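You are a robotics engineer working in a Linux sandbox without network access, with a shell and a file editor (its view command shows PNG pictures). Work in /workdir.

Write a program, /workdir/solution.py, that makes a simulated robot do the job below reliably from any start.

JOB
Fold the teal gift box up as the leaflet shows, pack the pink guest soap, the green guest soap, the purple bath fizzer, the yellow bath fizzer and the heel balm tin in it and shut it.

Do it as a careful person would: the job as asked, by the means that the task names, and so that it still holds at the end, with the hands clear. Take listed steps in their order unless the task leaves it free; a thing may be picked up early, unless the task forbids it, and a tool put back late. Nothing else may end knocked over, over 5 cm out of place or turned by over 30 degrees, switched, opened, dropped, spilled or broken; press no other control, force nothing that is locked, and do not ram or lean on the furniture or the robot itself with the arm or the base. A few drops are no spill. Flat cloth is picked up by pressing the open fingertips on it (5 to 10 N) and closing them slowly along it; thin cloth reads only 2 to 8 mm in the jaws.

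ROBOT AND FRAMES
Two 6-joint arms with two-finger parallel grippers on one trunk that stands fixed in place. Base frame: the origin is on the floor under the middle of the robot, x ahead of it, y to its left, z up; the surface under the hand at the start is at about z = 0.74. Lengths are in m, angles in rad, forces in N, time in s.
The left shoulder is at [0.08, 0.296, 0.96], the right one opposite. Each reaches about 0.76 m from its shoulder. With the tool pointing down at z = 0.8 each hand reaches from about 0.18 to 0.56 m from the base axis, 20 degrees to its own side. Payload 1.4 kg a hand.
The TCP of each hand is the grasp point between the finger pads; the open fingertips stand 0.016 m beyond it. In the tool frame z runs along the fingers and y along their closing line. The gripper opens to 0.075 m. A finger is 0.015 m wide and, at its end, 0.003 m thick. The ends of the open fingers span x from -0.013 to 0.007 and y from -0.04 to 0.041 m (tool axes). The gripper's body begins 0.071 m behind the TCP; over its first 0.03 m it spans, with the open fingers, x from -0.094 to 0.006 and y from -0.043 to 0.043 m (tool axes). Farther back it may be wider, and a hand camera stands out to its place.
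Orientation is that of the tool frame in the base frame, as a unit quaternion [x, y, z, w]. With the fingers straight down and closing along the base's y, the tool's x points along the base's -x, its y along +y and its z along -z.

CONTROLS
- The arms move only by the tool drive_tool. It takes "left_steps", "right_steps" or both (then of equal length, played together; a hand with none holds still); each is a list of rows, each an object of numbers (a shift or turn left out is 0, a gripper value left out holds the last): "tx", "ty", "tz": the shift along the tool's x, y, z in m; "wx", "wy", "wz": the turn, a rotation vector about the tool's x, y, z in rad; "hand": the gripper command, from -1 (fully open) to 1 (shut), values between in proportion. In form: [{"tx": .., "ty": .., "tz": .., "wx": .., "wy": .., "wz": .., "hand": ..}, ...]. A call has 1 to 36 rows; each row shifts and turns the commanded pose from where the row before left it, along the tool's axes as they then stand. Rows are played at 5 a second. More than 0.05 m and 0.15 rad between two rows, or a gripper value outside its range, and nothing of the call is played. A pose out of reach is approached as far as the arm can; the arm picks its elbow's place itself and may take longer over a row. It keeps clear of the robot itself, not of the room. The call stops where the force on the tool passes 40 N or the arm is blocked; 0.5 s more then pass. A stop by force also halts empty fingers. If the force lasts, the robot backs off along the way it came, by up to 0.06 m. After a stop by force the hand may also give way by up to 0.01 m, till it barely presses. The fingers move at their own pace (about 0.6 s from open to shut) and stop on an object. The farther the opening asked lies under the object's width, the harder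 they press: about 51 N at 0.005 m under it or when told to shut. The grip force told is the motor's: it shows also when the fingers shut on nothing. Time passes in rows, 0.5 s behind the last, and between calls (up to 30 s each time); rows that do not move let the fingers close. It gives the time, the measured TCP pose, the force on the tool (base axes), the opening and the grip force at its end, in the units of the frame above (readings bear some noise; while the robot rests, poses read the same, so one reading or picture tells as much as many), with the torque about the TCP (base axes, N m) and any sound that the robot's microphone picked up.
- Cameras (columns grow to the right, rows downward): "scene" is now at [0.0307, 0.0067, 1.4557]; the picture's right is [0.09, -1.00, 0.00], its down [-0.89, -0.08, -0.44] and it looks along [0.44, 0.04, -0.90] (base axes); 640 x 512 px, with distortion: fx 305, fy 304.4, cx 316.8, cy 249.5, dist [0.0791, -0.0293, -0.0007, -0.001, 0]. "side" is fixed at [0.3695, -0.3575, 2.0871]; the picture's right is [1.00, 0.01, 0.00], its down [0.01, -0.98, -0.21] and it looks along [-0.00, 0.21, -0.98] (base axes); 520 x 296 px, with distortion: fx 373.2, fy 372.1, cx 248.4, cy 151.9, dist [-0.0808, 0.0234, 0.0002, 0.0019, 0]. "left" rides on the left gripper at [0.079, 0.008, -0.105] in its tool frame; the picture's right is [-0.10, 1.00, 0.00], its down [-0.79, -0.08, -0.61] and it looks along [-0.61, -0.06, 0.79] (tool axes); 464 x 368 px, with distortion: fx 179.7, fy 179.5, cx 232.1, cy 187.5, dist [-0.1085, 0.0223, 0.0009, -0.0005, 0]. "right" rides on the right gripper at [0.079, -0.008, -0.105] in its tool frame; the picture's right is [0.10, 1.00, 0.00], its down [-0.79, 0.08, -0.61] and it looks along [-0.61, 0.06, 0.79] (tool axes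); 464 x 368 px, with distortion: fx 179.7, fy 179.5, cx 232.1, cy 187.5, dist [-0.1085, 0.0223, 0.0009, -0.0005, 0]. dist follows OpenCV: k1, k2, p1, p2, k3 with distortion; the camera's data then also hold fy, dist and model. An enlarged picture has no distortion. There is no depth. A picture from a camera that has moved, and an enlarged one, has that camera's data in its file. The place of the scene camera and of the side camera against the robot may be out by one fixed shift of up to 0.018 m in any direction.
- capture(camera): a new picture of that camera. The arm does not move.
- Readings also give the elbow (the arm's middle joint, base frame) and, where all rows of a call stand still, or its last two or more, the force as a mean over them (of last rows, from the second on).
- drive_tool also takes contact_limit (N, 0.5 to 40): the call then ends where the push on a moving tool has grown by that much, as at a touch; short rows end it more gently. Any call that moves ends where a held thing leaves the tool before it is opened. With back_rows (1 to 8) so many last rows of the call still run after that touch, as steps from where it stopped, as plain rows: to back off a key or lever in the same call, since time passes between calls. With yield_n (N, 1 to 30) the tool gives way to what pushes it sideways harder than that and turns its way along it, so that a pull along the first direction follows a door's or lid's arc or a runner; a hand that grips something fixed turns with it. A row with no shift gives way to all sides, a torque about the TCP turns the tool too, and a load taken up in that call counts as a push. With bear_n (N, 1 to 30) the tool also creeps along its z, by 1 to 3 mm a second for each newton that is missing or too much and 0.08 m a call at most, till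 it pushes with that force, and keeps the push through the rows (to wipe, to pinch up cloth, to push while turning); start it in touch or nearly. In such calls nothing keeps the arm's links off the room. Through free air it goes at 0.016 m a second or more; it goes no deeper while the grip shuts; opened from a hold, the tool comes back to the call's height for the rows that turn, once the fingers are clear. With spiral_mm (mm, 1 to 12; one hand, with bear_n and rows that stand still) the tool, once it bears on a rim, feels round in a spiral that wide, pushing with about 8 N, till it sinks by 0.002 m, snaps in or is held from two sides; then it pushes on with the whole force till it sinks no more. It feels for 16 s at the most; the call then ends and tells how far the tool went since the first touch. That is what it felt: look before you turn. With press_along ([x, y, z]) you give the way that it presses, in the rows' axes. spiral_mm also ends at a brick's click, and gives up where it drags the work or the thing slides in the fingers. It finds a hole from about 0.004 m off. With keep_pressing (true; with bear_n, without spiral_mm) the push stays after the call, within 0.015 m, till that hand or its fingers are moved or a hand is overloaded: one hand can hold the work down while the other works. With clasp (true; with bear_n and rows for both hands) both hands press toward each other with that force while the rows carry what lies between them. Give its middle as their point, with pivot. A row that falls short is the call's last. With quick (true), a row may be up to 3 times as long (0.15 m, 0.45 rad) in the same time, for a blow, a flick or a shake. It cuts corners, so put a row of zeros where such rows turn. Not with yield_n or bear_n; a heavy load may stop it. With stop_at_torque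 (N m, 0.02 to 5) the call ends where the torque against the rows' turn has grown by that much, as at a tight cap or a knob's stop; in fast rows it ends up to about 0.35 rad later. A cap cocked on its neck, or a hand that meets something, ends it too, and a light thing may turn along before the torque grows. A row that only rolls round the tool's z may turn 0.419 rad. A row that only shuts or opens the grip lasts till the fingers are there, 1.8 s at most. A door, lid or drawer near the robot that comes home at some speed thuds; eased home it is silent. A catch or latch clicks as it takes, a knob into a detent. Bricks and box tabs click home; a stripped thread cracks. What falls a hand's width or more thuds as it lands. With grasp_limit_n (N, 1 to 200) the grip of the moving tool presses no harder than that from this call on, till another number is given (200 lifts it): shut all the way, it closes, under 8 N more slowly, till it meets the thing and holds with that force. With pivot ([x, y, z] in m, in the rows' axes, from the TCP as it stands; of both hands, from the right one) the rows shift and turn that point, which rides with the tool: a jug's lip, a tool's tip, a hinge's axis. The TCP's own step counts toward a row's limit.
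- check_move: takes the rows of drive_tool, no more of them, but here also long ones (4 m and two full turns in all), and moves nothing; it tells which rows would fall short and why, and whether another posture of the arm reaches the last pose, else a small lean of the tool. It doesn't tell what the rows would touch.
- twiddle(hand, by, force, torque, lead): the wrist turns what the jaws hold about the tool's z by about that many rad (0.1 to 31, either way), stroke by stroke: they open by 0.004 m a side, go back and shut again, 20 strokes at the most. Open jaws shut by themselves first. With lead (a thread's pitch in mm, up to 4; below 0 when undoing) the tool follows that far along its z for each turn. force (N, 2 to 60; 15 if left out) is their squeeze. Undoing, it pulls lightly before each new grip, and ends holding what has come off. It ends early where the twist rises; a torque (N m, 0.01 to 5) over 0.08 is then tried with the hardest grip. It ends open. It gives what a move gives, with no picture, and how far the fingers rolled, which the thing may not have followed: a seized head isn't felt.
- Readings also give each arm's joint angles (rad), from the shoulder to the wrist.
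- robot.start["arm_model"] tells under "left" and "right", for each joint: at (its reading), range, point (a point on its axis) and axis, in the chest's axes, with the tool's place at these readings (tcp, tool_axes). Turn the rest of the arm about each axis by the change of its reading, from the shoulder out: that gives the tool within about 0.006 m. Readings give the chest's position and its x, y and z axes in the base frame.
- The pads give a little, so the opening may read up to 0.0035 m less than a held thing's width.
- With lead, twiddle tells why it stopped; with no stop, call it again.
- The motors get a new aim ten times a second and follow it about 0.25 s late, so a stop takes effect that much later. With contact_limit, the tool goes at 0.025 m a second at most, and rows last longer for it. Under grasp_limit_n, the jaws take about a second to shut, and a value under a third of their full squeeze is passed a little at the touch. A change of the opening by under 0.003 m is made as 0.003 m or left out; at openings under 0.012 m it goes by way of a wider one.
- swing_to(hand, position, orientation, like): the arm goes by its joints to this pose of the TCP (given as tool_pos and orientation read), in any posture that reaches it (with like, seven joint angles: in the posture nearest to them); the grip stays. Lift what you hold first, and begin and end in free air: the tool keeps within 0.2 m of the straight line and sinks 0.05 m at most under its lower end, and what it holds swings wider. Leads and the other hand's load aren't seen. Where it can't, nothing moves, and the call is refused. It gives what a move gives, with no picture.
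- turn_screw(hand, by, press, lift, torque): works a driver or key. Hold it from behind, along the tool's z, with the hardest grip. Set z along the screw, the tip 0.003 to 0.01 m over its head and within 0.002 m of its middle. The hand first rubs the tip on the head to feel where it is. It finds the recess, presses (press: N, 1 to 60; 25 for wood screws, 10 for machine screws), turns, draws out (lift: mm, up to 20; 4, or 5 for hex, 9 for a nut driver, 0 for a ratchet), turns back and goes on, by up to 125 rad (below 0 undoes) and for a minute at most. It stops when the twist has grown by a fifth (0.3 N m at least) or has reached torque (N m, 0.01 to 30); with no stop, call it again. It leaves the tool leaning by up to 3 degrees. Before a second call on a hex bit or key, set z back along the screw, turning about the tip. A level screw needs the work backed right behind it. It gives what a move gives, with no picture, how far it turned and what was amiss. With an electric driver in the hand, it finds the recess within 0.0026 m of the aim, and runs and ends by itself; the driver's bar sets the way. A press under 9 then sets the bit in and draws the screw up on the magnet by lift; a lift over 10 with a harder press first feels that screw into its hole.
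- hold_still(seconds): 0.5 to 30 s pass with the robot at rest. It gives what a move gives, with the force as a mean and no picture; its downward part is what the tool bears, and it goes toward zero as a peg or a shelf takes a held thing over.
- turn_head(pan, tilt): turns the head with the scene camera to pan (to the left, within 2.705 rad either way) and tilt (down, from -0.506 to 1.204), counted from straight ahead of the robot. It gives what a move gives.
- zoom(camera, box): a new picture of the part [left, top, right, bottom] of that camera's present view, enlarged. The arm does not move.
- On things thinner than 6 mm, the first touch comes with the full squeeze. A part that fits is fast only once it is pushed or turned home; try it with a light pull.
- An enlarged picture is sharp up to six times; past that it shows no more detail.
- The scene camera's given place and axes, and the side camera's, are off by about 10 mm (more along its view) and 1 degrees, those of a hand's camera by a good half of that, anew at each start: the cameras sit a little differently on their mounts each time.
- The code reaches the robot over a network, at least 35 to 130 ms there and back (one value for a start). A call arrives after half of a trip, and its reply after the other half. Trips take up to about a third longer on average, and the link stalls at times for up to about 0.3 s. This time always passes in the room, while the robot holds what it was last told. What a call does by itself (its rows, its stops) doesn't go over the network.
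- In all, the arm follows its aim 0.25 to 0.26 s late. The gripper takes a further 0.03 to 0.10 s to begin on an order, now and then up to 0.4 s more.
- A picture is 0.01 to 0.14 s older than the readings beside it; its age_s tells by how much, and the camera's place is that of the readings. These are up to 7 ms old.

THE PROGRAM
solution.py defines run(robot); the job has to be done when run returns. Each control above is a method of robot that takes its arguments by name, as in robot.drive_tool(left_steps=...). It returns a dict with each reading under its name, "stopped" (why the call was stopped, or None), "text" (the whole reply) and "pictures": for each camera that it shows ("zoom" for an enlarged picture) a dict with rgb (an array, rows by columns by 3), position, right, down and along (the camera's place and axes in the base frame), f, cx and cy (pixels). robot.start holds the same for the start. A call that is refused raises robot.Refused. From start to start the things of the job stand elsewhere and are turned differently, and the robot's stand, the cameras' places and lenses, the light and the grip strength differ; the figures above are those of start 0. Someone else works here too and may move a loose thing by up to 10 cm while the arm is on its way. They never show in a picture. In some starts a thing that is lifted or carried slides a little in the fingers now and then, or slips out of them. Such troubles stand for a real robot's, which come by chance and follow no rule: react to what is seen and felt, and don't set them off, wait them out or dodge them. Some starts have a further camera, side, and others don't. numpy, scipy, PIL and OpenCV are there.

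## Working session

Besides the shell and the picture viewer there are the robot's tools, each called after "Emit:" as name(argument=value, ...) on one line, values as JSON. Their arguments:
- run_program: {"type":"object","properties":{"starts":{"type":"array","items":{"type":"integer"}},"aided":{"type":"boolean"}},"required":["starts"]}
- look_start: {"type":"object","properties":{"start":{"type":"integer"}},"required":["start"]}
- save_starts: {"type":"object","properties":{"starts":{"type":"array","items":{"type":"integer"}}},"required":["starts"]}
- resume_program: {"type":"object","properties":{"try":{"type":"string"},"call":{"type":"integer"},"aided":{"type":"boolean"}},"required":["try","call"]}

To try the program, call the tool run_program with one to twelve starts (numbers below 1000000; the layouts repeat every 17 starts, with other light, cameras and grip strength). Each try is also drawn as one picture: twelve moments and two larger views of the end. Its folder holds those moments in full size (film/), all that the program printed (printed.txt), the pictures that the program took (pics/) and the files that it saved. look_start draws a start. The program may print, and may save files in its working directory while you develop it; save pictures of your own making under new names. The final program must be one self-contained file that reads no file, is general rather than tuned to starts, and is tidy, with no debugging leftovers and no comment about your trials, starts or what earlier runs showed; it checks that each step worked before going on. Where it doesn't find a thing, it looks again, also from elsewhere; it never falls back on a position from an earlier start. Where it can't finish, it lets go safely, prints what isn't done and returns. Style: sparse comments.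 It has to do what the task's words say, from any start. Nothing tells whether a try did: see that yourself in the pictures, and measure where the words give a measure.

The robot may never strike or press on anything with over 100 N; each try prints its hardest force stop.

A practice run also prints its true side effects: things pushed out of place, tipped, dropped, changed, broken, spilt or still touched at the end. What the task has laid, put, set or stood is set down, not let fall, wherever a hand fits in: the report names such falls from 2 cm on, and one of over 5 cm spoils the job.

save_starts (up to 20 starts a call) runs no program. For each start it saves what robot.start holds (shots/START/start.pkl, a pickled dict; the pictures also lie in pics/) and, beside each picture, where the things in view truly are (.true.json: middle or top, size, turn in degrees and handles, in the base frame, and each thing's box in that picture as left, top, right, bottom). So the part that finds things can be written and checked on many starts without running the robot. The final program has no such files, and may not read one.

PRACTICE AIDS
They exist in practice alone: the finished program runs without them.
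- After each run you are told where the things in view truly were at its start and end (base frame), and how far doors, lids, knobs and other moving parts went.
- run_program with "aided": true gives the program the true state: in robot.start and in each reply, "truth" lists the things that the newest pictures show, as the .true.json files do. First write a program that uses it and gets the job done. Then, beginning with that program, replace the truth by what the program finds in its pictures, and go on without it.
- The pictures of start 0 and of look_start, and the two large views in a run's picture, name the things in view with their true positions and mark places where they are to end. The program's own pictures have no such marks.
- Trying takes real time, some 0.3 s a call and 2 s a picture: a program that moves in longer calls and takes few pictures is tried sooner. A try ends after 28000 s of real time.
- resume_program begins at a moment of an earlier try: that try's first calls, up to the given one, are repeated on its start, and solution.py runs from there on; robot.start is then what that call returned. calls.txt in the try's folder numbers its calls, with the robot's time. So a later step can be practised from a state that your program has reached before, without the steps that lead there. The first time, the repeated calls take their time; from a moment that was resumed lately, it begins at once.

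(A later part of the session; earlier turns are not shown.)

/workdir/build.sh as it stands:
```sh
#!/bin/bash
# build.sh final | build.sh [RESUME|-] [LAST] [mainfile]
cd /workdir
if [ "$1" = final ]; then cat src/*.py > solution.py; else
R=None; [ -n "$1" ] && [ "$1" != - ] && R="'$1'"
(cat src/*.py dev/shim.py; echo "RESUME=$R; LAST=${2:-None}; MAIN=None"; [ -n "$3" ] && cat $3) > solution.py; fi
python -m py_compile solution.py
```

```bash
cd /workdir && ./build.sh final && awk 'length>120' src/*.py | head && python -c "import solution" && wc -l solution.py && grep -n "open(\|pickle\|LAST\|RESUME" solution.py | head
```

```text
1765 solution.py
```

Emit:
run_program(starts=[1014,1016,1017,1018,1019,1021,1023,1025,1027,1028,1030,1032], aided=false)

```text
start 1014: the program ran to its end; ended at 1107 s after 576 calls; force stops 0; side effects: none; picture: runs/109_start1014/film.png
truly, at the start (base frame, m): teal gift box middle [0.413, -0.122, 0.741], turned 170.0 degrees; pink guest soap middle [0.31, 0.27, 0.753], turned -87.0 degrees; teal gift box inside top [0.412, -0.124, 0.743], turned 170.0 degrees; green guest soap middle [0.392, 0.188, 0.753], turned -87.0 degrees; purple bath fizzer middle [0.31, 0.188, 0.753], turned -90.0 degrees; yellow bath fizzer middle [0.392, 0.27, 0.753], turned -90.0 degrees; heel balm tin middle [0.472, 0.23, 0.753], turned -90.0 degrees; teal gift box right front ear middle [0.316, 0.003, 0.741], turned to -0.0 degrees (shut 90.0, open 0.0); teal gift box right side middle [0.297, -0.103, 0.741], turned to 0.0 degrees (shut 90.0, open 0.0); teal gift box front wall middle [0.431, -0.017, 0.741], turned to -0.0 degrees (shut 90.0, open 0.0); teal gift box wall top middle [0.436, 0.012, 0.741], turned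 to -0.0 degrees (shut 90.0, open 0.0); teal gift box right back ear middle [0.279, -0.208, 0.741], turned to 0.0 degrees (shut 90.0, open 0.0); soap tray middle [0.39, 0.23, 0.745], turned -90.0 degrees; teal gift box inner wall middle [0.441, 0.04, 0.741], turned to -0.0 degrees (shut 90.0, open 0.0); teal gift box back wall middle [0.394, -0.228, 0.741], turned to -0.0 degrees (shut 90.0, open 0.0); teal gift box left front ear middle [0.546, -0.036, 0.741], turned to -0.0 degrees (shut 90.0, open 0.0)
truly, at the end (base frame, m): teal gift box middle [0.402, -0.083, 0.741], turned -180.0 degrees; pink guest soap middle [0.367, -0.056, 0.752], turned -89.0 degrees; teal gift box inside top [0.402, -0.085, 0.743], turned -180.0 degrees; green guest soap middle [0.437, -0.053, 0.752], turned -89.0 degrees; purple bath fizzer middle [0.402, -0.12, 0.752], turned -89.0 degrees; yellow bath fizzer middle [0.353, -0.11, 0.752], turned -89.0 degrees; heel balm tin middle [0.45, -0.107, 0.752], turned -89.0 degrees; soap tray middle [0.39, 0.23, 0.745], turned -90.0 degrees; teal gift box wall top middle [0.401, -0.005, 0.792], turned to 91.2 degrees (shut 90.0, open 0.0); teal gift box front wall middle [0.401, -0.002, 0.767], turned to 89.4 degrees (shut 90.0, open 0.0); teal gift box inner wall middle [0.401, -0.009, 0.767], turned to 88.0 degrees (shut 90.0, open 0.0); teal gift box lid flap middle [0.401, -0.013, 0.765], turned to 86.6 degrees (shut 90.0, open 0.0); yellow t-shirt middle [0.659, 0.45, 0.782], its own corners (two of the hem, then the upper outer ends) [[0.659, 0.523, 0.745], [0.673, 0.45, 0.745], [0.565, 0.396, 0.745], [0.744, 0.499, 0.745]], the middle of its top edge [0.65, 0.37, 0.751], 19% lying open; small washing basket middle [0.66, 0.45, 0.782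], turned -180.0 degrees; teal gift box left front ear middle [0.464, -0.005, 0.767], turned to 89.6 degrees (shut 90.0, open 0.0)
truly, parts that move: teal gift box right front ear turns from 90 (shut) to 0 (open) degrees: -0 at the start, -7.6 to 150.1 on the way, 89.6 at the end; teal gift box right side turns from 90 (shut) to 0 (open) degrees: 0 at the start, 0 to 139.9 on the way, 89.5 at the end; teal gift box front wall turns from 90 (shut) to 0 (open) degrees: -0 at the start, -0.1 to 91.1 on the way, 89.4 at the end; teal gift box wall top turns from 90 (shut) to 0 (open) degrees: -0 at the start, -0.3 to 98.1 on the way, 91.2 at the end; teal gift box right back ear turns from 90 (shut) to 0 (open) degrees: 0 at the start, -7.8 to 148.3 on the way, 89.5 at the end; teal gift box inner wall turns from 90 (shut) to 0 (open) degrees: -0 at the start, -0 to 109.1 on the way, 88 at the end; teal gift box back wall turns from 90 (shut) to 0 (open) degrees: -0 at the start, -0.5 to 90.5 on the way, 89 at the end; teal gift box left front ear turns from 90 (shut) to 0 (open) degrees: -0 at the start, -11.4 to 149.6 on the way, 89.6 at the end
The box is folded, packed and shut.

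start 1016: the program ran to its end; ended at 1163 s after 578 calls; force stops 0; side effects: none; picture: runs/109_start1016/film.png
truly, at the start (base frame, m): teal gift box middle [0.317, -0.194, 0.741], turned -158.0 degrees; pink guest soap middle [0.26, 0.17, 0.753], turned -87.0 degrees; teal gift box inside top [0.318, -0.196, 0.743], turned -158.0 degrees; green guest soap middle [0.342, 0.088, 0.753], turned -87.0 degrees; purple bath fizzer middle [0.26, 0.088, 0.753], turned -90.0 degrees; yellow bath fizzer middle [0.342, 0.17, 0.753], turned -90.0 degrees; heel balm tin middle [0.422, 0.13, 0.753], turned -90.0 degrees; teal gift box front wall middle [0.276, -0.095, 0.741], turned to -0.0 degrees (shut 90.0, open 0.0); soap tray middle [0.34, 0.13, 0.745], turned -90.0 degrees; teal gift box wall top middle [0.265, -0.068, 0.741], turned to -0.0 degrees (shut 90.0, open 0.0); teal gift box left front ear middle [0.385, -0.05, 0.741], turned to -0.0 degrees (shut 90.0, open 0.0); teal gift box inner wall middle [0.255, -0.042, 0.741], turned to -0.0 degrees (shut 90.0, open 0.0); teal gift box left side middle [0.425, -0.15, 0.741], turned to 0.0 degrees (shut 90.0, open 0.0); teal gift box right front ear middle [0.168, -0.139, 0.741], turned to -0.0 degrees (shut 90.0, open 0.0); teal gift box right side middle [0.209, -0.238, 0.741], turned to 0.0 degrees (shut 90.0, open 0.0); teal gift box back wall middle [0.358, -0.293, 0.741], turned to -0.0 degrees (shut 90.0, open 0.0)
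truly, at the end (base frame, m): teal gift box middle [0.4, -0.081, 0.741], turned 179.0 degrees; pink guest soap middle [0.364, -0.053, 0.752], turned -90.0 degrees; teal gift box inside top [0.4, -0.082, 0.743], turned 179.0 degrees; green guest soap middle [0.437, -0.052, 0.752], turned -90.0 degrees; purple bath fizzer middle [0.4, -0.116, 0.752], turned -59.0 degrees; yellow bath fizzer middle [0.35, -0.106, 0.752], turned -89.0 degrees; heel balm tin middle [0.448, -0.105, 0.752], turned -89.0 degrees; soap tray middle [0.34, 0.13, 0.745], turned -90.0 degrees; yellow t-shirt middle [0.609, 0.349, 0.782], its own corners (two of the hem, then the upper outer ends) [[0.609, 0.423, 0.745], [0.623, 0.35, 0.745], [0.516, 0.296, 0.745], [0.694, 0.399, 0.745]], the middle of its top edge [0.6, 0.27, 0.751], 19% lying open; small washing basket middle [0.61, 0.35, 0.782], turned 180.0 degrees; teal gift box right front ear middle [0.339, -0.001, 0.767], turned to 89.6 degrees (shut 90.0, open 0.0); teal gift box wall top middle [0.401, -0.002, 0.792], turned to 91.7 degrees (shut 90.0, open 0.0); teal gift box front wall middle [0.401, 0.001, 0.767], turned to 89.4 degrees (shut 90.0, open 0.0); teal gift box inner wall middle [0.401, -0.006, 0.767], turned to 87.5 degrees (shut 90.0, open 0.0); teal gift box lid flap middle [0.401, -0.01, 0.765], turned to 85.2 degrees (shut 90.0, open 0.0); teal gift box left front ear middle [0.463, -0.003, 0.767], turned to 89.6 degrees (shut 90.0, open 0.0)
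truly, parts that move: teal gift box front wall turns from 90 (shut) to 0 (open) degrees: -0 at the start, -0.1 to 91.6 on the way, 89.4 at the end; teal gift box wall top turns from 90 (shut) to 0 (open) degrees: -0 at the start, -1.3 to 100.9 on the way, 91.7 at the end; teal gift box left front ear turns from 90 (shut) to 0 (open) degrees: -0 at the start, -8.3 to 148.2 on the way, 89.6 at the end; teal gift box inner wall turns from 90 (shut) to 0 (open) degrees: -0 at the start, -0 to 107.3 on the way, 87.5 at the end; teal gift box left side turns from 90 (shut) to 0 (open) degrees: 0 at the start, 0 to 140.2 on the way, 90.8 at the end; teal gift box right front ear turns from 90 (shut) to 0 (open) degrees: -0 at the start, -7.4 to 150.1 on the way, 89.6 at the end; teal gift box right side turns from 90 (shut) to 0 (open) degrees: 0 at the start, 0 to 139.8 on the way, 89.7 at the end; teal gift box back wall turns from 90 (shut) to 0 (open) degrees: -0 at the start, -1 to 90.5 on the way, 87.9 at the end
The box is folded, packed and shut.

start 1017: the program ran to its end; ended at 1069 s after 556 calls; force stops 0; side effects: none; picture: runs/109_start1017/film.png
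truly, at the start (base frame, m): teal gift box middle [0.399, -0.158, 0.741], turned -172.0 degrees; pink guest soap middle [0.31, 0.17, 0.753], turned -87.0 degrees; teal gift box inside top [0.399, -0.16, 0.743], turned -172.0 degrees; green guest soap middle [0.392, 0.088, 0.753], turned -87.0 degrees; purple bath fizzer middle [0.31, 0.088, 0.753], turned -90.0 degrees; yellow bath fizzer middle [0.392, 0.17, 0.753], turned -90.0 degrees; heel balm tin middle [0.472, 0.13, 0.753], turned -90.0 degrees; soap tray middle [0.39, 0.13, 0.745], turned -90.0 degrees; teal gift box right front ear middle [0.269, -0.067, 0.741], turned to -0.0 degrees (shut 90.0, open 0.0); teal gift box front wall middle [0.385, -0.052, 0.741], turned to -0.0 degrees (shut 90.0, open 0.0); teal gift box right side middle [0.283, -0.174, 0.741], turned to 0.0 degrees (shut 90.0, open 0.0); teal gift box wall top middle [0.381, -0.023, 0.741], turned to -0.0 degrees (shut 90.0, open 0.0); teal gift box inner wall middle [0.377, 0.005, 0.741], turned to -0.0 degrees (shut 90.0, open 0.0); teal gift box right back ear middle [0.297, -0.279, 0.741], turned to 0.0 degrees (shut 90.0, open 0.0); teal gift box left front ear middle [0.501, -0.036, 0.741], turned to -0.0 degrees (shut 90.0, open 0.0); teal gift box back wall middle [0.413, -0.264, 0.741], turned to -0.0 degrees (shut 90.0, open 0.0)
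truly, at the end (base frame, m): teal gift box middle [0.398, -0.087, 0.741], turned -179.0 degrees; pink guest soap middle [0.363, -0.06, 0.752], turned -89.0 degrees; green guest soap middle [0.431, -0.059, 0.752], turned -89.0 degrees; purple bath fizzer middle [0.398, -0.123, 0.752], turned -89.0 degrees; yellow bath fizzer middle [0.346, -0.112, 0.752], turned -89.0 degrees; heel balm tin middle [0.447, -0.111, 0.752], turned -89.0 degrees; soap tray middle [0.39, 0.13, 0.745], turned -90.0 degrees; teal gift box wall top middle [0.397, -0.009, 0.792], turned to 91.9 degrees (shut 90.0, open 0.0); yellow t-shirt middle [0.659, 0.35, 0.782], its own corners (two of the hem, then the upper outer ends) [[0.659, 0.423, 0.745], [0.673, 0.35, 0.745], [0.566, 0.296, 0.745], [0.744, 0.399, 0.745]], the middle of its top edge [0.65, 0.27, 0.751], 19% lying open; teal gift box front wall middle [0.397, -0.005, 0.767], turned to 89.4 degrees (shut 90.0, open 0.0); small washing basket middle [0.66, 0.35, 0.782], turned -180.0 degrees; teal gift box inner wall middle [0.397, -0.013, 0.767], turned to 87.3 degrees (shut 90.0, open 0.0); teal gift box lid flap middle [0.397, -0.017, 0.765], turned to 85.0 degrees (shut 90.0, open 0.0); teal gift box left front ear middle [0.459, -0.008, 0.767], turned to 89.6 degrees (shut 90.0, open 0.0); teal gift box right back ear middle [0.336, -0.166, 0.767], turned to 89.5 degrees (shut 90.0, open 0.0)
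truly, parts that move: teal gift box right front ear turns from 90 (shut) to 0 (open) degrees: -0 at the start, -9.9 to 150.3 on the way, 89.6 at the end; teal gift box front wall turns from 90 (shut) to 0 (open) degrees: -0 at the start, -0.1 to 91.2 on the way, 89.4 at the end; teal gift box right side turns from 90 (shut) to 0 (open) degrees: 0 at the start, 0 to 141 on the way, 89.7 at the end; teal gift box wall top turns from 90 (shut) to 0 (open) degrees: -0 at the start, -0.4 to 97.1 on the way, 91.9 at the end; teal gift box inner wall turns from 90 (shut) to 0 (open) degrees: -0 at the start, -0 to 107.4 on the way, 87.3 at the end; teal gift box right back ear turns from 90 (shut) to 0 (open) degrees: 0 at the start, -10.2 to 149.1 on the way, 89.5 at the end; teal gift box left front ear turns from 90 (shut) to 0 (open) degrees: -0 at the start, -16.9 to 149.9 on the way, 89.6 at the end; teal gift box back wall turns from 90 (shut) to 0 (open) degrees: -0 at the start, -0.4 to 90.5 on the way, 87.7 at the end
The box is folded, packed and shut.

start 1018: the program ran to its end; ended at 1092 s after 552 calls; force stops 0; side effects: none; picture: runs/109_start1018/film.png
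truly, at the start (base frame, m): teal gift box middle [0.41, -0.134, 0.741], turned -175.0 degrees; pink guest soap middle [0.31, 0.22, 0.753], turned -87.0 degrees; teal gift box inside top [0.41, -0.135, 0.743], turned -175.0 degrees; green guest soap middle [0.392, 0.138, 0.753], turned -87.0 degrees; purple bath fizzer middle [0.31, 0.138, 0.753], turned -90.0 degrees; yellow bath fizzer middle [0.392, 0.22, 0.753], turned -90.0 degrees; heel balm tin middle [0.472, 0.18, 0.753], turned -90.0 degrees; teal gift box right front ear middle [0.285, -0.036, 0.741], turned to -0.0 degrees (shut 90.0, open 0.0); teal gift box right side middle [0.293, -0.143, 0.741], turned to 0.0 degrees (shut 90.0, open 0.0); teal gift box front wall middle [0.401, -0.027, 0.741], turned to -0.0 degrees (shut 90.0, open 0.0); teal gift box wall top middle [0.399, 0.002, 0.741], turned to -0.0 degrees (shut 90.0, open 0.0); teal gift box inner wall middle [0.397, 0.03, 0.741], turned to -0.0 degrees (shut 90.0, open 0.0); soap tray middle [0.39, 0.18, 0.745], turned -90.0 degrees; teal gift box right back ear middle [0.302, -0.25, 0.741], turned to 0.0 degrees (shut 90.0, open 0.0); teal gift box back wall middle [0.419, -0.241, 0.741], turned to -0.0 degrees (shut 90.0, open 0.0); teal gift box left front ear middle [0.518, -0.017, 0.741], turned to -0.0 degrees (shut 90.0, open 0.0)
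truly, at the end (base frame, m): teal gift box middle [0.402, -0.086, 0.741], turned -180.0 degrees; pink guest soap middle [0.368, -0.058, 0.752], turned -90.0 degrees; teal gift box inside top [0.402, -0.087, 0.743], turned -180.0 degrees; green guest soap middle [0.436, -0.057, 0.752], turned -90.0 degrees; purple bath fizzer middle [0.403, -0.124, 0.752], turned -89.0 degrees; yellow bath fizzer middle [0.353, -0.113, 0.752], turned -89.0 degrees; heel balm tin middle [0.453, -0.112, 0.752], turned -87.0 degrees; soap tray middle [0.39, 0.18, 0.745], turned -90.0 degrees; yellow t-shirt middle [0.659, 0.4, 0.782], its own corners (two of the hem, then the upper outer ends) [[0.659, 0.473, 0.745], [0.673, 0.4, 0.745], [0.566, 0.346, 0.745], [0.744, 0.449, 0.745]], the middle of its top edge [0.65, 0.32, 0.751], 19% lying open; small washing basket middle [0.66, 0.4, 0.782], turned -180.0 degrees; teal gift box right back ear middle [0.339, -0.164, 0.767], turned to 89.5 degrees (shut 90.0, open 0.0); teal gift box wall top middle [0.402, -0.007, 0.792], turned to 91.9 degrees (shut 90.0, open 0.0); teal gift box right front ear middle [0.34, -0.007, 0.767], turned to 89.6 degrees (shut 90.0, open 0.0); teal gift box back wall middle [0.402, -0.168, 0.767], turned to 88.1 degrees (shut 90.0, open 0.0); teal gift box front wall middle [0.402, -0.004, 0.767], turned to 89.4 degrees (shut 90.0, open 0.0); teal gift box inner wall middle [0.402, -0.011, 0.767], turned to 87.3 degrees (shut 90.0, open 0.0)
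truly, parts that move: teal gift box right front ear turns from 90 (shut) to 0 (open) degrees: -0 at the start, -6.7 to 150.2 on the way, 89.6 at the end; teal gift box right side turns from 90 (shut) to 0 (open) degrees: 0 at the start, 0 to 139.3 on the way, 89.6 at the end; teal gift box front wall turns from 90 (shut) to 0 (open) degrees: -0 at the start, -0.1 to 90.8 on the way, 89.4 at the end; teal gift box wall top turns from 90 (shut) to 0 (open) degrees: -0 at the start, -0.3 to 102.6 on the way, 91.9 at the end; teal gift box inner wall turns from 90 (shut) to 0 (open) degrees: -0 at the start, -0 to 107.2 on the way, 87.3 at the end; teal gift box right back ear turns from 90 (shut) to 0 (open) degrees: 0 at the start, -6.8 to 148.2 on the way, 89.5 at the end; teal gift box back wall turns from 90 (shut) to 0 (open) degrees: -0 at the start, -0.3 to 90.5 on the way, 88.1 at the end; teal gift box left front ear turns from 90 (shut) to 0 (open) degrees: -0 at the start, -17.3 to 149.1 on the way, 89.6 at the end
The box is folded, packed and shut.

start 1019: the program ran to its end; ended at 1091 s after 558 calls; force stops 1, the hardest at 41 N; side effects: none; picture: runs/109_start1019/film.png
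truly, at the start (base frame, m): teal gift box middle [0.395, -0.282, 0.741], turned 162.0 degrees; pink guest soap middle [0.309, 0.174, 0.753], turned -89.0 degrees; teal gift box inside top [0.395, -0.284, 0.743], turned 162.0 degrees; green guest soap middle [0.388, 0.089, 0.753], turned -89.0 degrees; purple bath fizzer middle [0.306, 0.093, 0.753], turned -92.0 degrees; yellow bath fizzer middle [0.391, 0.171, 0.753], turned -92.0 degrees; heel balm tin middle [0.469, 0.128, 0.753], turned -92.0 degrees; teal gift box right front ear middle [0.316, -0.144, 0.741], turned to -0.0 degrees (shut 90.0, open 0.0); soap tray middle [0.388, 0.131, 0.745], turned -92.0 degrees; teal gift box front wall middle [0.428, -0.18, 0.741], turned to -0.0 degrees (shut 90.0, open 0.0); teal gift box right side middle [0.284, -0.247, 0.741], turned to 0.0 degrees (shut 90.0, open 0.0); teal gift box wall top middle [0.437, -0.152, 0.741], turned to -0.0 degrees (shut 90.0, open 0.0); teal gift box inner wall middle [0.445, -0.125, 0.741], turned to -0.0 degrees (shut 90.0, open 0.0); teal gift box right back ear middle [0.251, -0.348, 0.741], turned to 0.0 degrees (shut 90.0, open 0.0); teal gift box left front ear middle [0.539, -0.215, 0.741], turned to -0.0 degrees (shut 90.0, open 0.0); teal gift box back wall middle [0.363, -0.384, 0.741], turned to -0.0 degrees (shut 90.0, open 0.0)
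truly, at the end (base frame, m): teal gift box middle [0.398, -0.086, 0.741], turned -180.0 degrees; pink guest soap middle [0.361, -0.061, 0.752], turned -90.0 degrees; green guest soap middle [0.43, -0.059, 0.752], turned -89.0 degrees; purple bath fizzer middle [0.397, -0.122, 0.752], turned -91.0 degrees; yellow bath fizzer middle [0.346, -0.112, 0.752], turned -92.0 degrees; heel balm tin middle [0.446, -0.112, 0.752], turned -92.0 degrees; soap tray middle [0.388, 0.129, 0.745], turned -92.0 degrees; teal gift box wall top middle [0.397, -0.008, 0.792], turned to 91.8 degrees (shut 90.0, open 0.0); teal gift box front wall middle [0.397, -0.005, 0.767], turned to 89.4 degrees (shut 90.0, open 0.0); teal gift box inner wall middle [0.397, -0.012, 0.767], turned to 87.4 degrees (shut 90.0, open 0.0); yellow t-shirt middle [0.659, 0.349, 0.782], its own corners (two of the hem, then the upper outer ends) [[0.659, 0.423, 0.745], [0.673, 0.35, 0.745], [0.566, 0.296, 0.745], [0.744, 0.399, 0.745]], the middle of its top edge [0.65, 0.27, 0.751], 19% lying open; teal gift box lid flap middle [0.397, -0.016, 0.765], turned to 85.5 degrees (shut 90.0, open 0.0); small washing basket middle [0.66, 0.35, 0.782], turned 180.0 degrees; teal gift box left front ear middle [0.459, -0.008, 0.767], turned to 89.6 degrees (shut 90.0, open 0.0)
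truly, parts that move: teal gift box right front ear turns from 90 (shut) to 0 (open) degrees: -0 at the start, -11.8 to 150.1 on the way, 89.6 at the end; teal gift box front wall turns from 90 (shut) to 0 (open) degrees: -0 at the start, -0.1 to 91.1 on the way, 89.4 at the end; teal gift box right side turns from 90 (shut) to 0 (open) degrees: 0 at the start, 0 to 142 on the way, 89.6 at the end; teal gift box wall top turns from 90 (shut) to 0 (open) degrees: -0 at the start, -0.4 to 97.1 on the way, 91.8 at the end; teal gift box inner wall turns from 90 (shut) to 0 (open) degrees: -0 at the start, -0 to 109.1 on the way, 87.4 at the end; teal gift box right back ear turns from 90 (shut) to 0 (open) degrees: 0 at the start, -12 to 147.9 on the way, 89.5 at the end; teal gift box left front ear turns from 90 (shut) to 0 (open) degrees: -0 at the start, -13.7 to 146.9 on the way, 89.6 at the end; teal gift box back wall turns from 90 (shut) to 0 (open) degrees: -0 at the start, -0.3 to 90.5 on the way, 88.1 at the end
The box is folded, packed and shut.

start 1021: the program ran to its end; ended at 877 s after 432 calls; force stops 0; side effects: gift tray was pushed out of place; picture: runs/109_start1021/film.png
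truly, at the start (base frame, m): teal gift box middle [0.427, -0.32, 0.741], turned 178.0 degrees; pink guest soap middle [0.6, -0.019, 0.753], turned 95.0 degrees; teal gift box inside top [0.427, -0.322, 0.743], turned 178.0 degrees; green guest soap middle [0.516, 0.061, 0.753], turned 95.0 degrees; purple bath fizzer middle [0.598, 0.063, 0.753], turned 92.0 degrees; yellow bath fizzer middle [0.518, -0.021, 0.753], turned 92.0 degrees; heel balm tin middle [0.437, 0.017, 0.753], turned 92.0 degrees; teal gift box right front ear middle [0.315, -0.208, 0.741], turned to -0.0 degrees (shut 90.0, open 0.0); teal gift box right side middle [0.31, -0.315, 0.741], turned to 0.0 degrees (shut 90.0, open 0.0); teal gift box front wall middle [0.432, -0.213, 0.741], turned to -0.0 degrees (shut 90.0, open 0.0); teal gift box wall top middle [0.433, -0.184, 0.741], turned to -0.0 degrees (shut 90.0, open 0.0); teal gift box inner wall middle [0.434, -0.156, 0.741], turned to -0.0 degrees (shut 90.0, open 0.0); teal gift box right back ear middle [0.306, -0.422, 0.741], turned to 0.0 degrees (shut 90.0, open 0.0); teal gift box back wall middle [0.423, -0.427, 0.741], turned to -0.0 degrees (shut 90.0, open 0.0); teal gift box left front ear middle [0.548, -0.218, 0.741], turned to -0.0 degrees (shut 90.0, open 0.0); teal gift box left side middle [0.544, -0.325, 0.741], turned to 0.0 degrees (shut 90.0, open 0.0)
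truly, at the end (base frame, m): teal gift box middle [0.4, -0.095, 0.741], turned -180.0 degrees; pink guest soap middle [0.536, 0.052, 0.753], turned 93.0 degrees; teal gift box inside top [0.4, -0.096, 0.743], turned -180.0 degrees; green guest soap middle [0.454, 0.135, 0.753], turned 92.0 degrees; purple bath fizzer middle [0.397, -0.13, 0.752], turned 90.0 degrees; yellow bath fizzer middle [0.454, 0.053, 0.753], turned 90.0 degrees; heel balm tin middle [0.452, -0.121, 0.752], turned 90.0 degrees; teal gift box lid flap middle [0.401, -0.328, 0.895], turned to 58.4 degrees (shut 90.0, open 0.0); teal gift box right lid wing middle [0.315, -0.263, 0.842], turned to 95.1 degrees (shut 90.0, open 0.0); teal gift box lid middle [0.401, -0.273, 0.825], turned to 0.2 degrees (shut 90.0, open 0.0); teal gift box left lid wing middle [0.486, -0.262, 0.842], turned to 94.6 degrees (shut 90.0, open 0.0); soap tray middle [0.456, 0.091, 0.745], turned 90.0 degrees; teal gift box wall top middle [0.4, -0.016, 0.792], turned to 90.6 degrees (shut 90.0, open 0.0); teal gift box right front ear middle [0.337, -0.016, 0.767], turned to 89.6 degrees (shut 90.0, open 0.0); teal gift box front wall middle [0.4, -0.013, 0.767], turned to 89.4 degrees (shut 90.0, open 0.0); teal gift box back wall middle [0.4, -0.196, 0.758], turned to 40.6 degrees (shut 90.0, open 0.0)
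truly, parts that move: teal gift box right front ear turns from 90 (shut) to 0 (open) degrees: -0 at the start, -20.9 to 149 on the way, 89.6 at the end; teal gift box right side turns from 90 (shut) to 0 (open) degrees: 0 at the start, 0 to 145.5 on the way, 89.5 at the end; teal gift box front wall turns from 90 (shut) to 0 (open) degrees: -0 at the start, -0.1 to 90.7 on the way, 89.4 at the end; teal gift box wall top turns from 90 (shut) to 0 (open) degrees: -0 at the start, -0.2 to 100.2 on the way, 90.6 at the end; teal gift box inner wall turns from 90 (shut) to 0 (open) degrees: -0 at the start, -0 to 109.8 on the way, 88.6 at the end; teal gift box right back ear turns from 90 (shut) to 0 (open) degrees: 0 at the start, -21.1 to 148.4 on the way, 85.9 at the end; teal gift box back wall turns from 90 (shut) to 0 (open) degrees: -0 at the start, -0.3 to 40.6 on the way, 40.6 at the end; teal gift box left front ear turns from 90 (shut) to 0 (open) degrees: -0 at the start, -15.3 to 149.2 on the way, 89.6 at the end
Stopped: a pose is out of reach. Not done: pack the treats; shut the lid; put the tray back.

start 1023: the program ran to its end; ended at 1044 s after 529 calls; force stops 0; side effects: none; picture: runs/109_start1023/film.png
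truly, at the start (base frame, m): teal gift box middle [0.299, -0.21, 0.741], turned 177.0 degrees; pink guest soap middle [0.466, 0.097, 0.753], turned 99.0 degrees; teal gift box inside top [0.299, -0.212, 0.743], turned 177.0 degrees; green guest soap middle [0.376, 0.17, 0.753], turned 99.0 degrees; purple bath fizzer middle [0.458, 0.179, 0.753], turned 96.0 degrees; yellow bath fizzer middle [0.385, 0.089, 0.753], turned 96.0 degrees; heel balm tin middle [0.301, 0.12, 0.753], turned 96.0 degrees; teal gift box front wall middle [0.305, -0.103, 0.741], turned to -0.0 degrees (shut 90.0, open 0.0); teal gift box wall top middle [0.307, -0.074, 0.741], turned to -0.0 degrees (shut 90.0, open 0.0); teal gift box inner wall middle [0.309, -0.046, 0.741], turned to -0.0 degrees (shut 90.0, open 0.0); teal gift box right front ear middle [0.189, -0.096, 0.741], turned to -0.0 degrees (shut 90.0, open 0.0); teal gift box right side middle [0.182, -0.203, 0.741], turned to 0.0 degrees (shut 90.0, open 0.0); teal gift box left front ear middle [0.422, -0.11, 0.741], turned to -0.0 degrees (shut 90.0, open 0.0); teal gift box left side middle [0.416, -0.217, 0.741], turned to 0.0 degrees (shut 90.0, open 0.0); teal gift box back wall middle [0.293, -0.317, 0.741], turned to -0.0 degrees (shut 90.0, open 0.0); teal gift box right back ear middle [0.176, -0.31, 0.741], turned to 0.0 degrees (shut 90.0, open 0.0)
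truly, at the end (base frame, m): teal gift box middle [0.397, -0.086, 0.741], turned -178.0 degrees; pink guest soap middle [0.358, -0.059, 0.752], turned 93.0 degrees; teal gift box inside top [0.397, -0.088, 0.743], turned -178.0 degrees; green guest soap middle [0.431, -0.056, 0.752], turned 93.0 degrees; purple bath fizzer middle [0.4, -0.123, 0.752], turned 98.0 degrees; yellow bath fizzer middle [0.348, -0.114, 0.752], turned 97.0 degrees; heel balm tin middle [0.449, -0.11, 0.752], turned 96.0 degrees; soap tray middle [0.383, 0.129, 0.745], turned 96.0 degrees; yellow t-shirt middle [0.609, 0.349, 0.782], its own corners (two of the hem, then the upper outer ends) [[0.609, 0.423, 0.745], [0.623, 0.35, 0.745], [0.516, 0.296, 0.745], [0.694, 0.399, 0.745]], the middle of its top edge [0.6, 0.27, 0.751], 19% lying open; small washing basket middle [0.61, 0.35, 0.782], turned 180.0 degrees; teal gift box wall top middle [0.393, -0.008, 0.792], turned to 91.0 degrees (shut 90.0, open 0.0); teal gift box right front ear middle [0.331, -0.011, 0.767], turned to 89.6 degrees (shut 90.0, open 0.0); teal gift box front wall middle [0.393, -0.005, 0.767], turned to 89.4 degrees (shut 90.0, open 0.0); teal gift box inner wall middle [0.393, -0.012, 0.767], turned to 88.2 degrees (shut 90.0, open 0.0); teal gift box lid flap middle [0.394, -0.016, 0.765], turned to 85.0 degrees (shut 90.0, open 0.0); teal gift box left front ear middle [0.455, -0.005, 0.767], turned to 89.6 degrees (shut 90.0, open 0.0)
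truly, parts that move: teal gift box front wall turns from 90 (shut) to 0 (open) degrees: -0 at the start, -0.2 to 90.8 on the way, 89.4 at the end; teal gift box wall top turns from 90 (shut) to 0 (open) degrees: -0 at the start, -1.2 to 97 on the way, 91 at the end; teal gift box inner wall turns from 90 (shut) to 0 (open) degrees: -0 at the start, -0 to 108 on the way, 88.2 at the end; teal gift box right front ear turns from 90 (shut) to 0 (open) degrees: -0 at the start, -15 to 150 on the way, 89.6 at the end; teal gift box right side turns from 90 (shut) to 0 (open) degrees: 0 at the start, 0 to 143.5 on the way, 89.7 at the end; teal gift box left front ear turns from 90 (shut) to 0 (open) degrees: -0 at the start, -14.4 to 148.7 on the way, 89.6 at the end; teal gift box left side turns from 90 (shut) to 0 (open) degrees: 0 at the start, 0 to 143.1 on the way, 90.2 at the end; teal gift box back wall turns from 90 (shut) to 0 (open) degrees: -0 at the start, -0.3 to 90.4 on the way, 87.7 at the end
The box is folded, packed and shut.

start 1025: the program ran to its end; ended at 1155 s after 574 calls; force stops 0; side effects: none; picture: runs/109_start1025/film.png
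truly, at the start (base frame, m): teal gift box middle [0.441, -0.243, 0.741], turned 174.0 degrees; pink guest soap middle [0.451, 0.084, 0.753], turned -82.0 degrees; teal gift box inside top [0.441, -0.245, 0.743], turned 174.0 degrees; green guest soap middle [0.54, 0.009, 0.753], turned -82.0 degrees; purple bath fizzer middle [0.458, 0.002, 0.753], turned -85.0 degrees; yellow bath fizzer middle [0.532, 0.091, 0.753], turned -85.0 degrees; heel balm tin middle [0.616, 0.059, 0.753], turned -85.0 degrees; teal gift box right side middle [0.325, -0.231, 0.741], turned to 0.0 degrees (shut 90.0, open 0.0); teal gift box right front ear middle [0.336, -0.124, 0.741], turned to -0.0 degrees (shut 90.0, open 0.0); teal gift box front wall middle [0.453, -0.136, 0.741], turned to -0.0 degrees (shut 90.0, open 0.0); teal gift box wall top middle [0.455, -0.108, 0.741], turned to -0.0 degrees (shut 90.0, open 0.0); teal gift box right back ear middle [0.314, -0.337, 0.741], turned to 0.0 degrees (shut 90.0, open 0.0); teal gift box inner wall middle [0.458, -0.079, 0.741], turned to -0.0 degrees (shut 90.0, open 0.0); teal gift box back wall middle [0.43, -0.35, 0.741], turned to -0.0 degrees (shut 90.0, open 0.0); teal gift box left side middle [0.558, -0.255, 0.741], turned to 0.0 degrees (shut 90.0, open 0.0); teal gift box left front ear middle [0.569, -0.148, 0.741], turned to -0.0 degrees (shut 90.0, open 0.0)
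truly, at the end (base frame, m): teal gift box middle [0.399, -0.14, 0.741], turned -179.0 degrees; pink guest soap middle [0.363, -0.106, 0.752], turned -91.0 degrees; green guest soap middle [0.433, -0.105, 0.752], turned -87.0 degrees; purple bath fizzer middle [0.398, -0.18, 0.752], turned -84.0 degrees; yellow bath fizzer middle [0.343, -0.164, 0.752], turned -87.0 degrees; heel balm tin middle [0.449, -0.163, 0.752], turned -80.0 degrees; soap tray middle [0.531, 0.055, 0.745], turned -84.0 degrees; teal gift box back wall middle [0.4, -0.223, 0.767], turned to 87.7 degrees (shut 90.0, open 0.0); teal gift box wall top middle [0.398, -0.061, 0.792], turned to 91.3 degrees (shut 90.0, open 0.0); teal gift box right front ear middle [0.336, -0.062, 0.767], turned to 89.6 degrees (shut 90.0, open 0.0); teal gift box front wall middle [0.398, -0.058, 0.767], turned to 89.5 degrees (shut 90.0, open 0.0)
truly, parts that move: teal gift box right side turns from 90 (shut) to 0 (open) degrees: 0 at the start, 0 to 143.9 on the way, 89.6 at the end; teal gift box right front ear turns from 90 (shut) to 0 (open) degrees: -0 at the start, -16.5 to 150.4 on the way, 89.6 at the end; teal gift box front wall turns from 90 (shut) to 0 (open) degrees: -0 at the start, -0.1 to 90.5 on the way, 89.5 at the end; teal gift box wall top turns from 90 (shut) to 0 (open) degrees: -0 at the start, -0.4 to 93.3 on the way, 91.3 at the end; teal gift box right back ear turns from 90 (shut) to 0 (open) degrees: 0 at the start, -16.8 to 148.4 on the way, 89.5 at the end; teal gift box inner wall turns from 90 (shut) to 0 (open) degrees: -0 at the start, -0 to 108.8 on the way, 87.9 at the end; teal gift box back wall turns from 90 (shut) to 0 (open) degrees: -0 at the start, -0.3 to 90.5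 on the way, 87.7 at the end; teal gift box left side turns from 90 (shut) to 0 (open) degrees: 0 at the start, 0 to 145.9 on the way, 91.2 at the end
The box is folded, packed and shut.

start 1027: the program ran to its end; ended at 1091 s after 562 calls; force stops 0; side effects: none; picture: runs/109_start1027/film.png
truly, at the start (base frame, m): teal gift box middle [0.474, -0.176, 0.741], turned -172.0 degrees; pink guest soap middle [0.41, 0.22, 0.753], turned -87.0 degrees; teal gift box inside top [0.474, -0.177, 0.743], turned -172.0 degrees; green guest soap middle [0.492, 0.138, 0.753], turned -87.0 degrees; purple bath fizzer middle [0.41, 0.138, 0.753], turned -90.0 degrees; yellow bath fizzer middle [0.492, 0.22, 0.753], turned -90.0 degrees; heel balm tin middle [0.572, 0.18, 0.753], turned -90.0 degrees; teal gift box right front ear middle [0.342, -0.087, 0.741], turned to -0.0 degrees (shut 90.0, open 0.0); teal gift box right side middle [0.358, -0.193, 0.741], turned to 0.0 degrees (shut 90.0, open 0.0); teal gift box front wall middle [0.458, -0.07, 0.741], turned to -0.0 degrees (shut 90.0, open 0.0); teal gift box wall top middle [0.454, -0.041, 0.741], turned to -0.0 degrees (shut 90.0, open 0.0); teal gift box inner wall middle [0.449, -0.013, 0.741], turned to -0.0 degrees (shut 90.0, open 0.0); soap tray middle [0.49, 0.18, 0.745], turned -90.0 degrees; teal gift box right back ear middle [0.374, -0.299, 0.741], turned to 0.0 degrees (shut 90.0, open 0.0); teal gift box back wall middle [0.489, -0.282, 0.741], turned to -0.0 degrees (shut 90.0, open 0.0); teal gift box left front ear middle [0.574, -0.052, 0.741], turned to -0.0 degrees (shut 90.0, open 0.0)
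truly, at the end (base frame, m): teal gift box middle [0.395, -0.083, 0.741], turned -178.0 degrees; pink guest soap middle [0.356, -0.057, 0.752], turned -88.0 degrees; green guest soap middle [0.427, -0.054, 0.752], turned -89.0 degrees; yellow bath fizzer middle [0.345, -0.111, 0.752], turned -121.0 degrees; heel balm tin middle [0.444, -0.105, 0.752], turned -88.0 degrees; soap tray middle [0.49, 0.18, 0.745], turned -90.0 degrees; teal gift box wall top middle [0.393, -0.005, 0.792], turned to 91.7 degrees (shut 90.0, open 0.0); teal gift box right front ear middle [0.33, -0.007, 0.767], turned to 89.6 degrees (shut 90.0, open 0.0); teal gift box front wall middle [0.392, -0.002, 0.767], turned to 89.4 degrees (shut 90.0, open 0.0); teal gift box inner wall middle [0.393, -0.009, 0.767], turned to 87.5 degrees (shut 90.0, open 0.0); teal gift box lid flap middle [0.393, -0.013, 0.765], turned to 85.3 degrees (shut 90.0, open 0.0); teal gift box left front ear middle [0.455, -0.003, 0.767], turned to 89.6 degrees (shut 90.0, open 0.0)
truly, parts that move: teal gift box right front ear turns from 90 (shut) to 0 (open) degrees: -0 at the start, -12 to 150 on the way, 89.6 at the end; teal gift box right side turns from 90 (shut) to 0 (open) degrees: 0 at the start, 0 to 142 on the way, 89.6 at the end; teal gift box front wall turns from 90 (shut) to 0 (open) degrees: -0 at the start, -0.6 to 90.7 on the way, 89.4 at the end; teal gift box wall top turns from 90 (shut) to 0 (open) degrees: -0 at the start, -1.1 to 96.2 on the way, 91.7 at the end; teal gift box inner wall turns from 90 (shut) to 0 (open) degrees: -0 at the start, -0 to 109.5 on the way, 87.5 at the end; teal gift box right back ear turns from 90 (shut) to 0 (open) degrees: 0 at the start, -12.2 to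 148.9 on the way, 89.5 at the end; teal gift box back wall turns from 90 (shut) to 0 (open) degrees: -0 at the start, -0.3 to 90.5 on the way, 88 at the end; teal gift box left front ear turns from 90 (shut) to 0 (open) degrees: -0 at the start, -16 to 148.7 on the way, 89.6 at the end
The box is folded, packed and shut.

start 1028: the program ran to its end; ended at 1122 s after 573 calls; force stops 0; side effects: none; picture: runs/109_start1028/film.png
truly, at the start (base frame, m): teal gift box middle [0.42, -0.257, 0.741], turned 175.0 degrees; pink guest soap middle [0.36, 0.07, 0.753], turned -87.0 degrees; teal gift box inside top [0.42, -0.259, 0.743], turned 175.0 degrees; green guest soap middle [0.442, -0.012, 0.753], turned -87.0 degrees; purple bath fizzer middle [0.36, -0.012, 0.753], turned -90.0 degrees; yellow bath fizzer middle [0.442, 0.07, 0.753], turned -90.0 degrees; heel balm tin middle [0.522, 0.03, 0.753], turned -90.0 degrees; teal gift box right side middle [0.304, -0.246, 0.741], turned to 0.0 degrees (shut 90.0, open 0.0); teal gift box right front ear middle [0.314, -0.139, 0.741], turned to -0.0 degrees (shut 90.0, open 0.0); teal gift box front wall middle [0.43, -0.15, 0.741], turned to -0.0 degrees (shut 90.0, open 0.0); teal gift box right back ear middle [0.294, -0.353, 0.741], turned to 0.0 degrees (shut 90.0, open 0.0); teal gift box wall top middle [0.433, -0.121, 0.741], turned to -0.0 degrees (shut 90.0, open 0.0); teal gift box back wall middle [0.411, -0.364, 0.741], turned to -0.0 degrees (shut 90.0, open 0.0); teal gift box inner wall middle [0.435, -0.093, 0.741], turned to -0.0 degrees (shut 90.0, open 0.0); teal gift box left side middle [0.537, -0.268, 0.741], turned to 0.0 degrees (shut 90.0, open 0.0);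 teal gift box left front ear middle [0.547, -0.16, 0.741], turned to -0.0 degrees (shut 90.0, open 0.0)
truly, at the end (base frame, m): teal gift box middle [0.4, -0.155, 0.741], turned -178.0 degrees; pink guest soap middle [0.363, -0.12, 0.752], turned -90.0 degrees; teal gift box inside top [0.4, -0.156, 0.743], turned -178.0 degrees; green guest soap middle [0.433, -0.118, 0.752], turned -84.0 degrees; purple bath fizzer middle [0.4, -0.195, 0.752], turned -87.0 degrees; yellow bath fizzer middle [0.346, -0.184, 0.752], turned -89.0 degrees; heel balm tin middle [0.449, -0.178, 0.752], turned -85.0 degrees; teal gift box right back ear middle [0.339, -0.235, 0.767], turned to 89.5 degrees (shut 90.0, open 0.0); soap tray middle [0.437, 0.034, 0.745], turned -90.0 degrees; teal gift box back wall middle [0.402, -0.237, 0.767], turned to 88.1 degrees (shut 90.0, open 0.0); teal gift box left back ear middle [0.465, -0.231, 0.767], turned to 89.5 degrees (shut 90.0, open 0.0)
truly, parts that move: teal gift box right side turns from 90 (shut) to 0 (open) degrees: 0 at the start, 0 to 139.4 on the way, 89.5 at the end; teal gift box right front ear turns from 90 (shut) to 0 (open) degrees: -0 at the start, -6.7 to 149.6 on the way, 89.6 at the end; teal gift box front wall turns from 90 (shut) to 0 (open) degrees: -0 at the start, -0.1 to 90.3 on the way, 89.4 at the end; teal gift box right back ear turns from 90 (shut) to 0 (open) degrees: 0 at the start, -6.9 to 149.4 on the way, 89.5 at the end; teal gift box wall top turns from 90 (shut) to 0 (open) degrees: -0 at the start, -0.3 to 97.6 on the way, 91 at the end; teal gift box back wall turns from 90 (shut) to 0 (open) degrees: -0 at the start, -0.2 to 90.5 on the way, 88.1 at the end; teal gift box inner wall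 turns from 90 (shut) to 0 (open) degrees: -0 at the start, -0 to 109.7 on the way, 88.2 at the end; teal gift box left side turns from 90 (shut) to 0 (open) degrees: 0 at the start, 0 to 142.9 on the way, 89.5 at the end
The box is folded, packed and shut.

start 1030: the program ran to its end; ended at 1134 s after 591 calls; force stops 1, the hardest at 40 N; side effects: none; picture: runs/109_start1030/film.png
truly, at the start (base frame, m): teal gift box middle [0.466, -0.238, 0.741], turned -172.0 degrees; pink guest soap middle [0.394, 0.106, 0.753], turned -85.0 degrees; teal gift box inside top [0.466, -0.24, 0.743], turned -172.0 degrees; green guest soap middle [0.479, 0.027, 0.753], turned -85.0 degrees; purple bath fizzer middle [0.397, 0.024, 0.753], turned -88.0 degrees; yellow bath fizzer middle [0.475, 0.109, 0.753], turned -88.0 degrees; heel balm tin middle [0.557, 0.072, 0.753], turned -88.0 degrees; teal gift box right front ear middle [0.335, -0.148, 0.741], turned to -0.0 degrees (shut 90.0, open 0.0); teal gift box right side middle [0.35, -0.254, 0.741], turned to 0.0 degrees (shut 90.0, open 0.0); teal gift box front wall middle [0.451, -0.132, 0.741], turned to -0.0 degrees (shut 90.0, open 0.0); teal gift box wall top middle [0.447, -0.103, 0.741], turned to -0.0 degrees (shut 90.0, open 0.0); teal gift box inner wall middle [0.443, -0.075, 0.741], turned to -0.0 degrees (shut 90.0, open 0.0); teal gift box right back ear middle [0.365, -0.36, 0.741], turned to 0.0 degrees (shut 90.0, open 0.0); teal gift box back wall middle [0.481, -0.344, 0.741], turned to -0.0 degrees (shut 90.0, open 0.0); teal gift box left front ear middle [0.567, -0.115, 0.741], turned to -0.0 degrees (shut 90.0, open 0.0); teal gift box left side middle [0.582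, -0.221, 0.741], turned to 0.0 degrees (shut 90.0, open 0.0)
truly, at the end (base frame, m): teal gift box middle [0.398, -0.119, 0.741], turned -180.0 degrees; pink guest soap middle [0.366, -0.088, 0.752], turned -91.0 degrees; teal gift box inside top [0.398, -0.121, 0.743], turned -180.0 degrees; green guest soap middle [0.433, -0.087, 0.752], turned -89.0 degrees; purple bath fizzer middle [0.394, -0.155, 0.752], turned -87.0 degrees; yellow bath fizzer middle [0.347, -0.148, 0.752], turned -88.0 degrees; heel balm tin middle [0.446, -0.143, 0.752], turned -85.0 degrees; soap tray middle [0.472, 0.073, 0.745], turned -88.0 degrees; teal gift box wall top middle [0.398, -0.041, 0.792], turned to 91.2 degrees (shut 90.0, open 0.0); teal gift box right front ear middle [0.335, -0.041, 0.767], turned to 89.6 degrees (shut 90.0, open 0.0); teal gift box front wall middle [0.398, -0.037, 0.767], turned to 89.4 degrees (shut 90.0, open 0.0); teal gift box inner wall middle [0.398, -0.045, 0.767], turned to 88.0 degrees (shut 90.0, open 0.0); teal gift box lid flap middle [0.398, -0.049, 0.765], turned to 85.2 degrees (shut 90.0, open 0.0); teal gift box left front ear middle [0.46, -0.041, 0.767], turned to 89.6 degrees (shut 90.0, open 0.0); yellow t-shirt middle [0.709, 0.299, 0.782], its own corners (two of the hem, then the upper outer ends) [[0.709, 0.373, 0.745], [0.723, 0.3, 0.745], [0.616, 0.246, 0.745], [0.794, 0.349, 0.745]], the middle of its top edge [0.7, 0.22, 0.751], 19% lying open; small washing basket middle [0.71, 0.3, 0.782], turned 180.0 degrees
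truly, parts that move: teal gift box right front ear turns from 90 (shut) to 0 (open) degrees: -0 at the start, -10.5 to 149.6 on the way, 89.6 at the end; teal gift box right side turns from 90 (shut) to 0 (open) degrees: 0 at the start, 0 to 141.8 on the way, 89.6 at the end; teal gift box front wall turns from 90 (shut) to 0 (open) degrees: -0 at the start, -0.1 to 91 on the way, 89.4 at the end; teal gift box wall top turns from 90 (shut) to 0 (open) degrees: -0 at the start, -1.3 to 96.1 on the way, 91.2 at the end; teal gift box inner wall turns from 90 (shut) to 0 (open) degrees: -0 at the start, -0 to 109.3 on the way, 88 at the end; teal gift box right back ear turns from 90 (shut) to 0 (open) degrees: 0 at the start, -10.7 to 149.5 on the way, 89.5 at the end; teal gift box back wall turns from 90 (shut) to 0 (open) degrees: -0 at the start, -1.5 to 90.5 on the way, 88.1 at the end; teal gift box left front ear turns from 90 (shut) to 0 (open) degrees: -0 at the start, -10.5 to 149.4 on the way, 89.6 at the end
The box is folded, packed and shut.

start 1032: the program ran to its end; ended at 605 s after 323 calls; force stops 1, the hardest at 40 N; side effects: none; picture: runs/109_start1032/film.png
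truly, at the start (base frame, m): teal gift box middle [0.471, -0.276, 0.741], turned 179.0 degrees; pink guest soap middle [0.41, 0.12, 0.753], turned -87.0 degrees; teal gift box inside top [0.471, -0.278, 0.743], turned 179.0 degrees; green guest soap middle [0.492, 0.038, 0.753], turned -87.0 degrees; purple bath fizzer middle [0.41, 0.038, 0.753], turned -90.0 degrees; yellow bath fizzer middle [0.492, 0.12, 0.753], turned -90.0 degrees; heel balm tin middle [0.572, 0.08, 0.753], turned -90.0 degrees; teal gift box right front ear middle [0.356, -0.167, 0.741], turned to -0.0 degrees (shut 90.0, open 0.0); teal gift box right side middle [0.354, -0.275, 0.741], turned to 0.0 degrees (shut 90.0, open 0.0); teal gift box front wall middle [0.473, -0.169, 0.741], turned to -0.0 degrees (shut 90.0, open 0.0); teal gift box wall top middle [0.473, -0.14, 0.741], turned to -0.0 degrees (shut 90.0, open 0.0); teal gift box inner wall middle [0.474, -0.112, 0.741], turned to -0.0 degrees (shut 90.0, open 0.0); teal gift box right back ear middle [0.352, -0.381, 0.741], turned to 0.0 degrees (shut 90.0, open 0.0); teal gift box back wall middle [0.469, -0.384, 0.741], turned to -0.0 degrees (shut 90.0, open 0.0); teal gift box left front ear middle [0.59, -0.171, 0.741], turned to -0.0 degrees (shut 90.0, open 0.0); teal gift box left side middle [0.588, -0.278, 0.741], turned to 0.0 degrees (shut 90.0, open 0.0)
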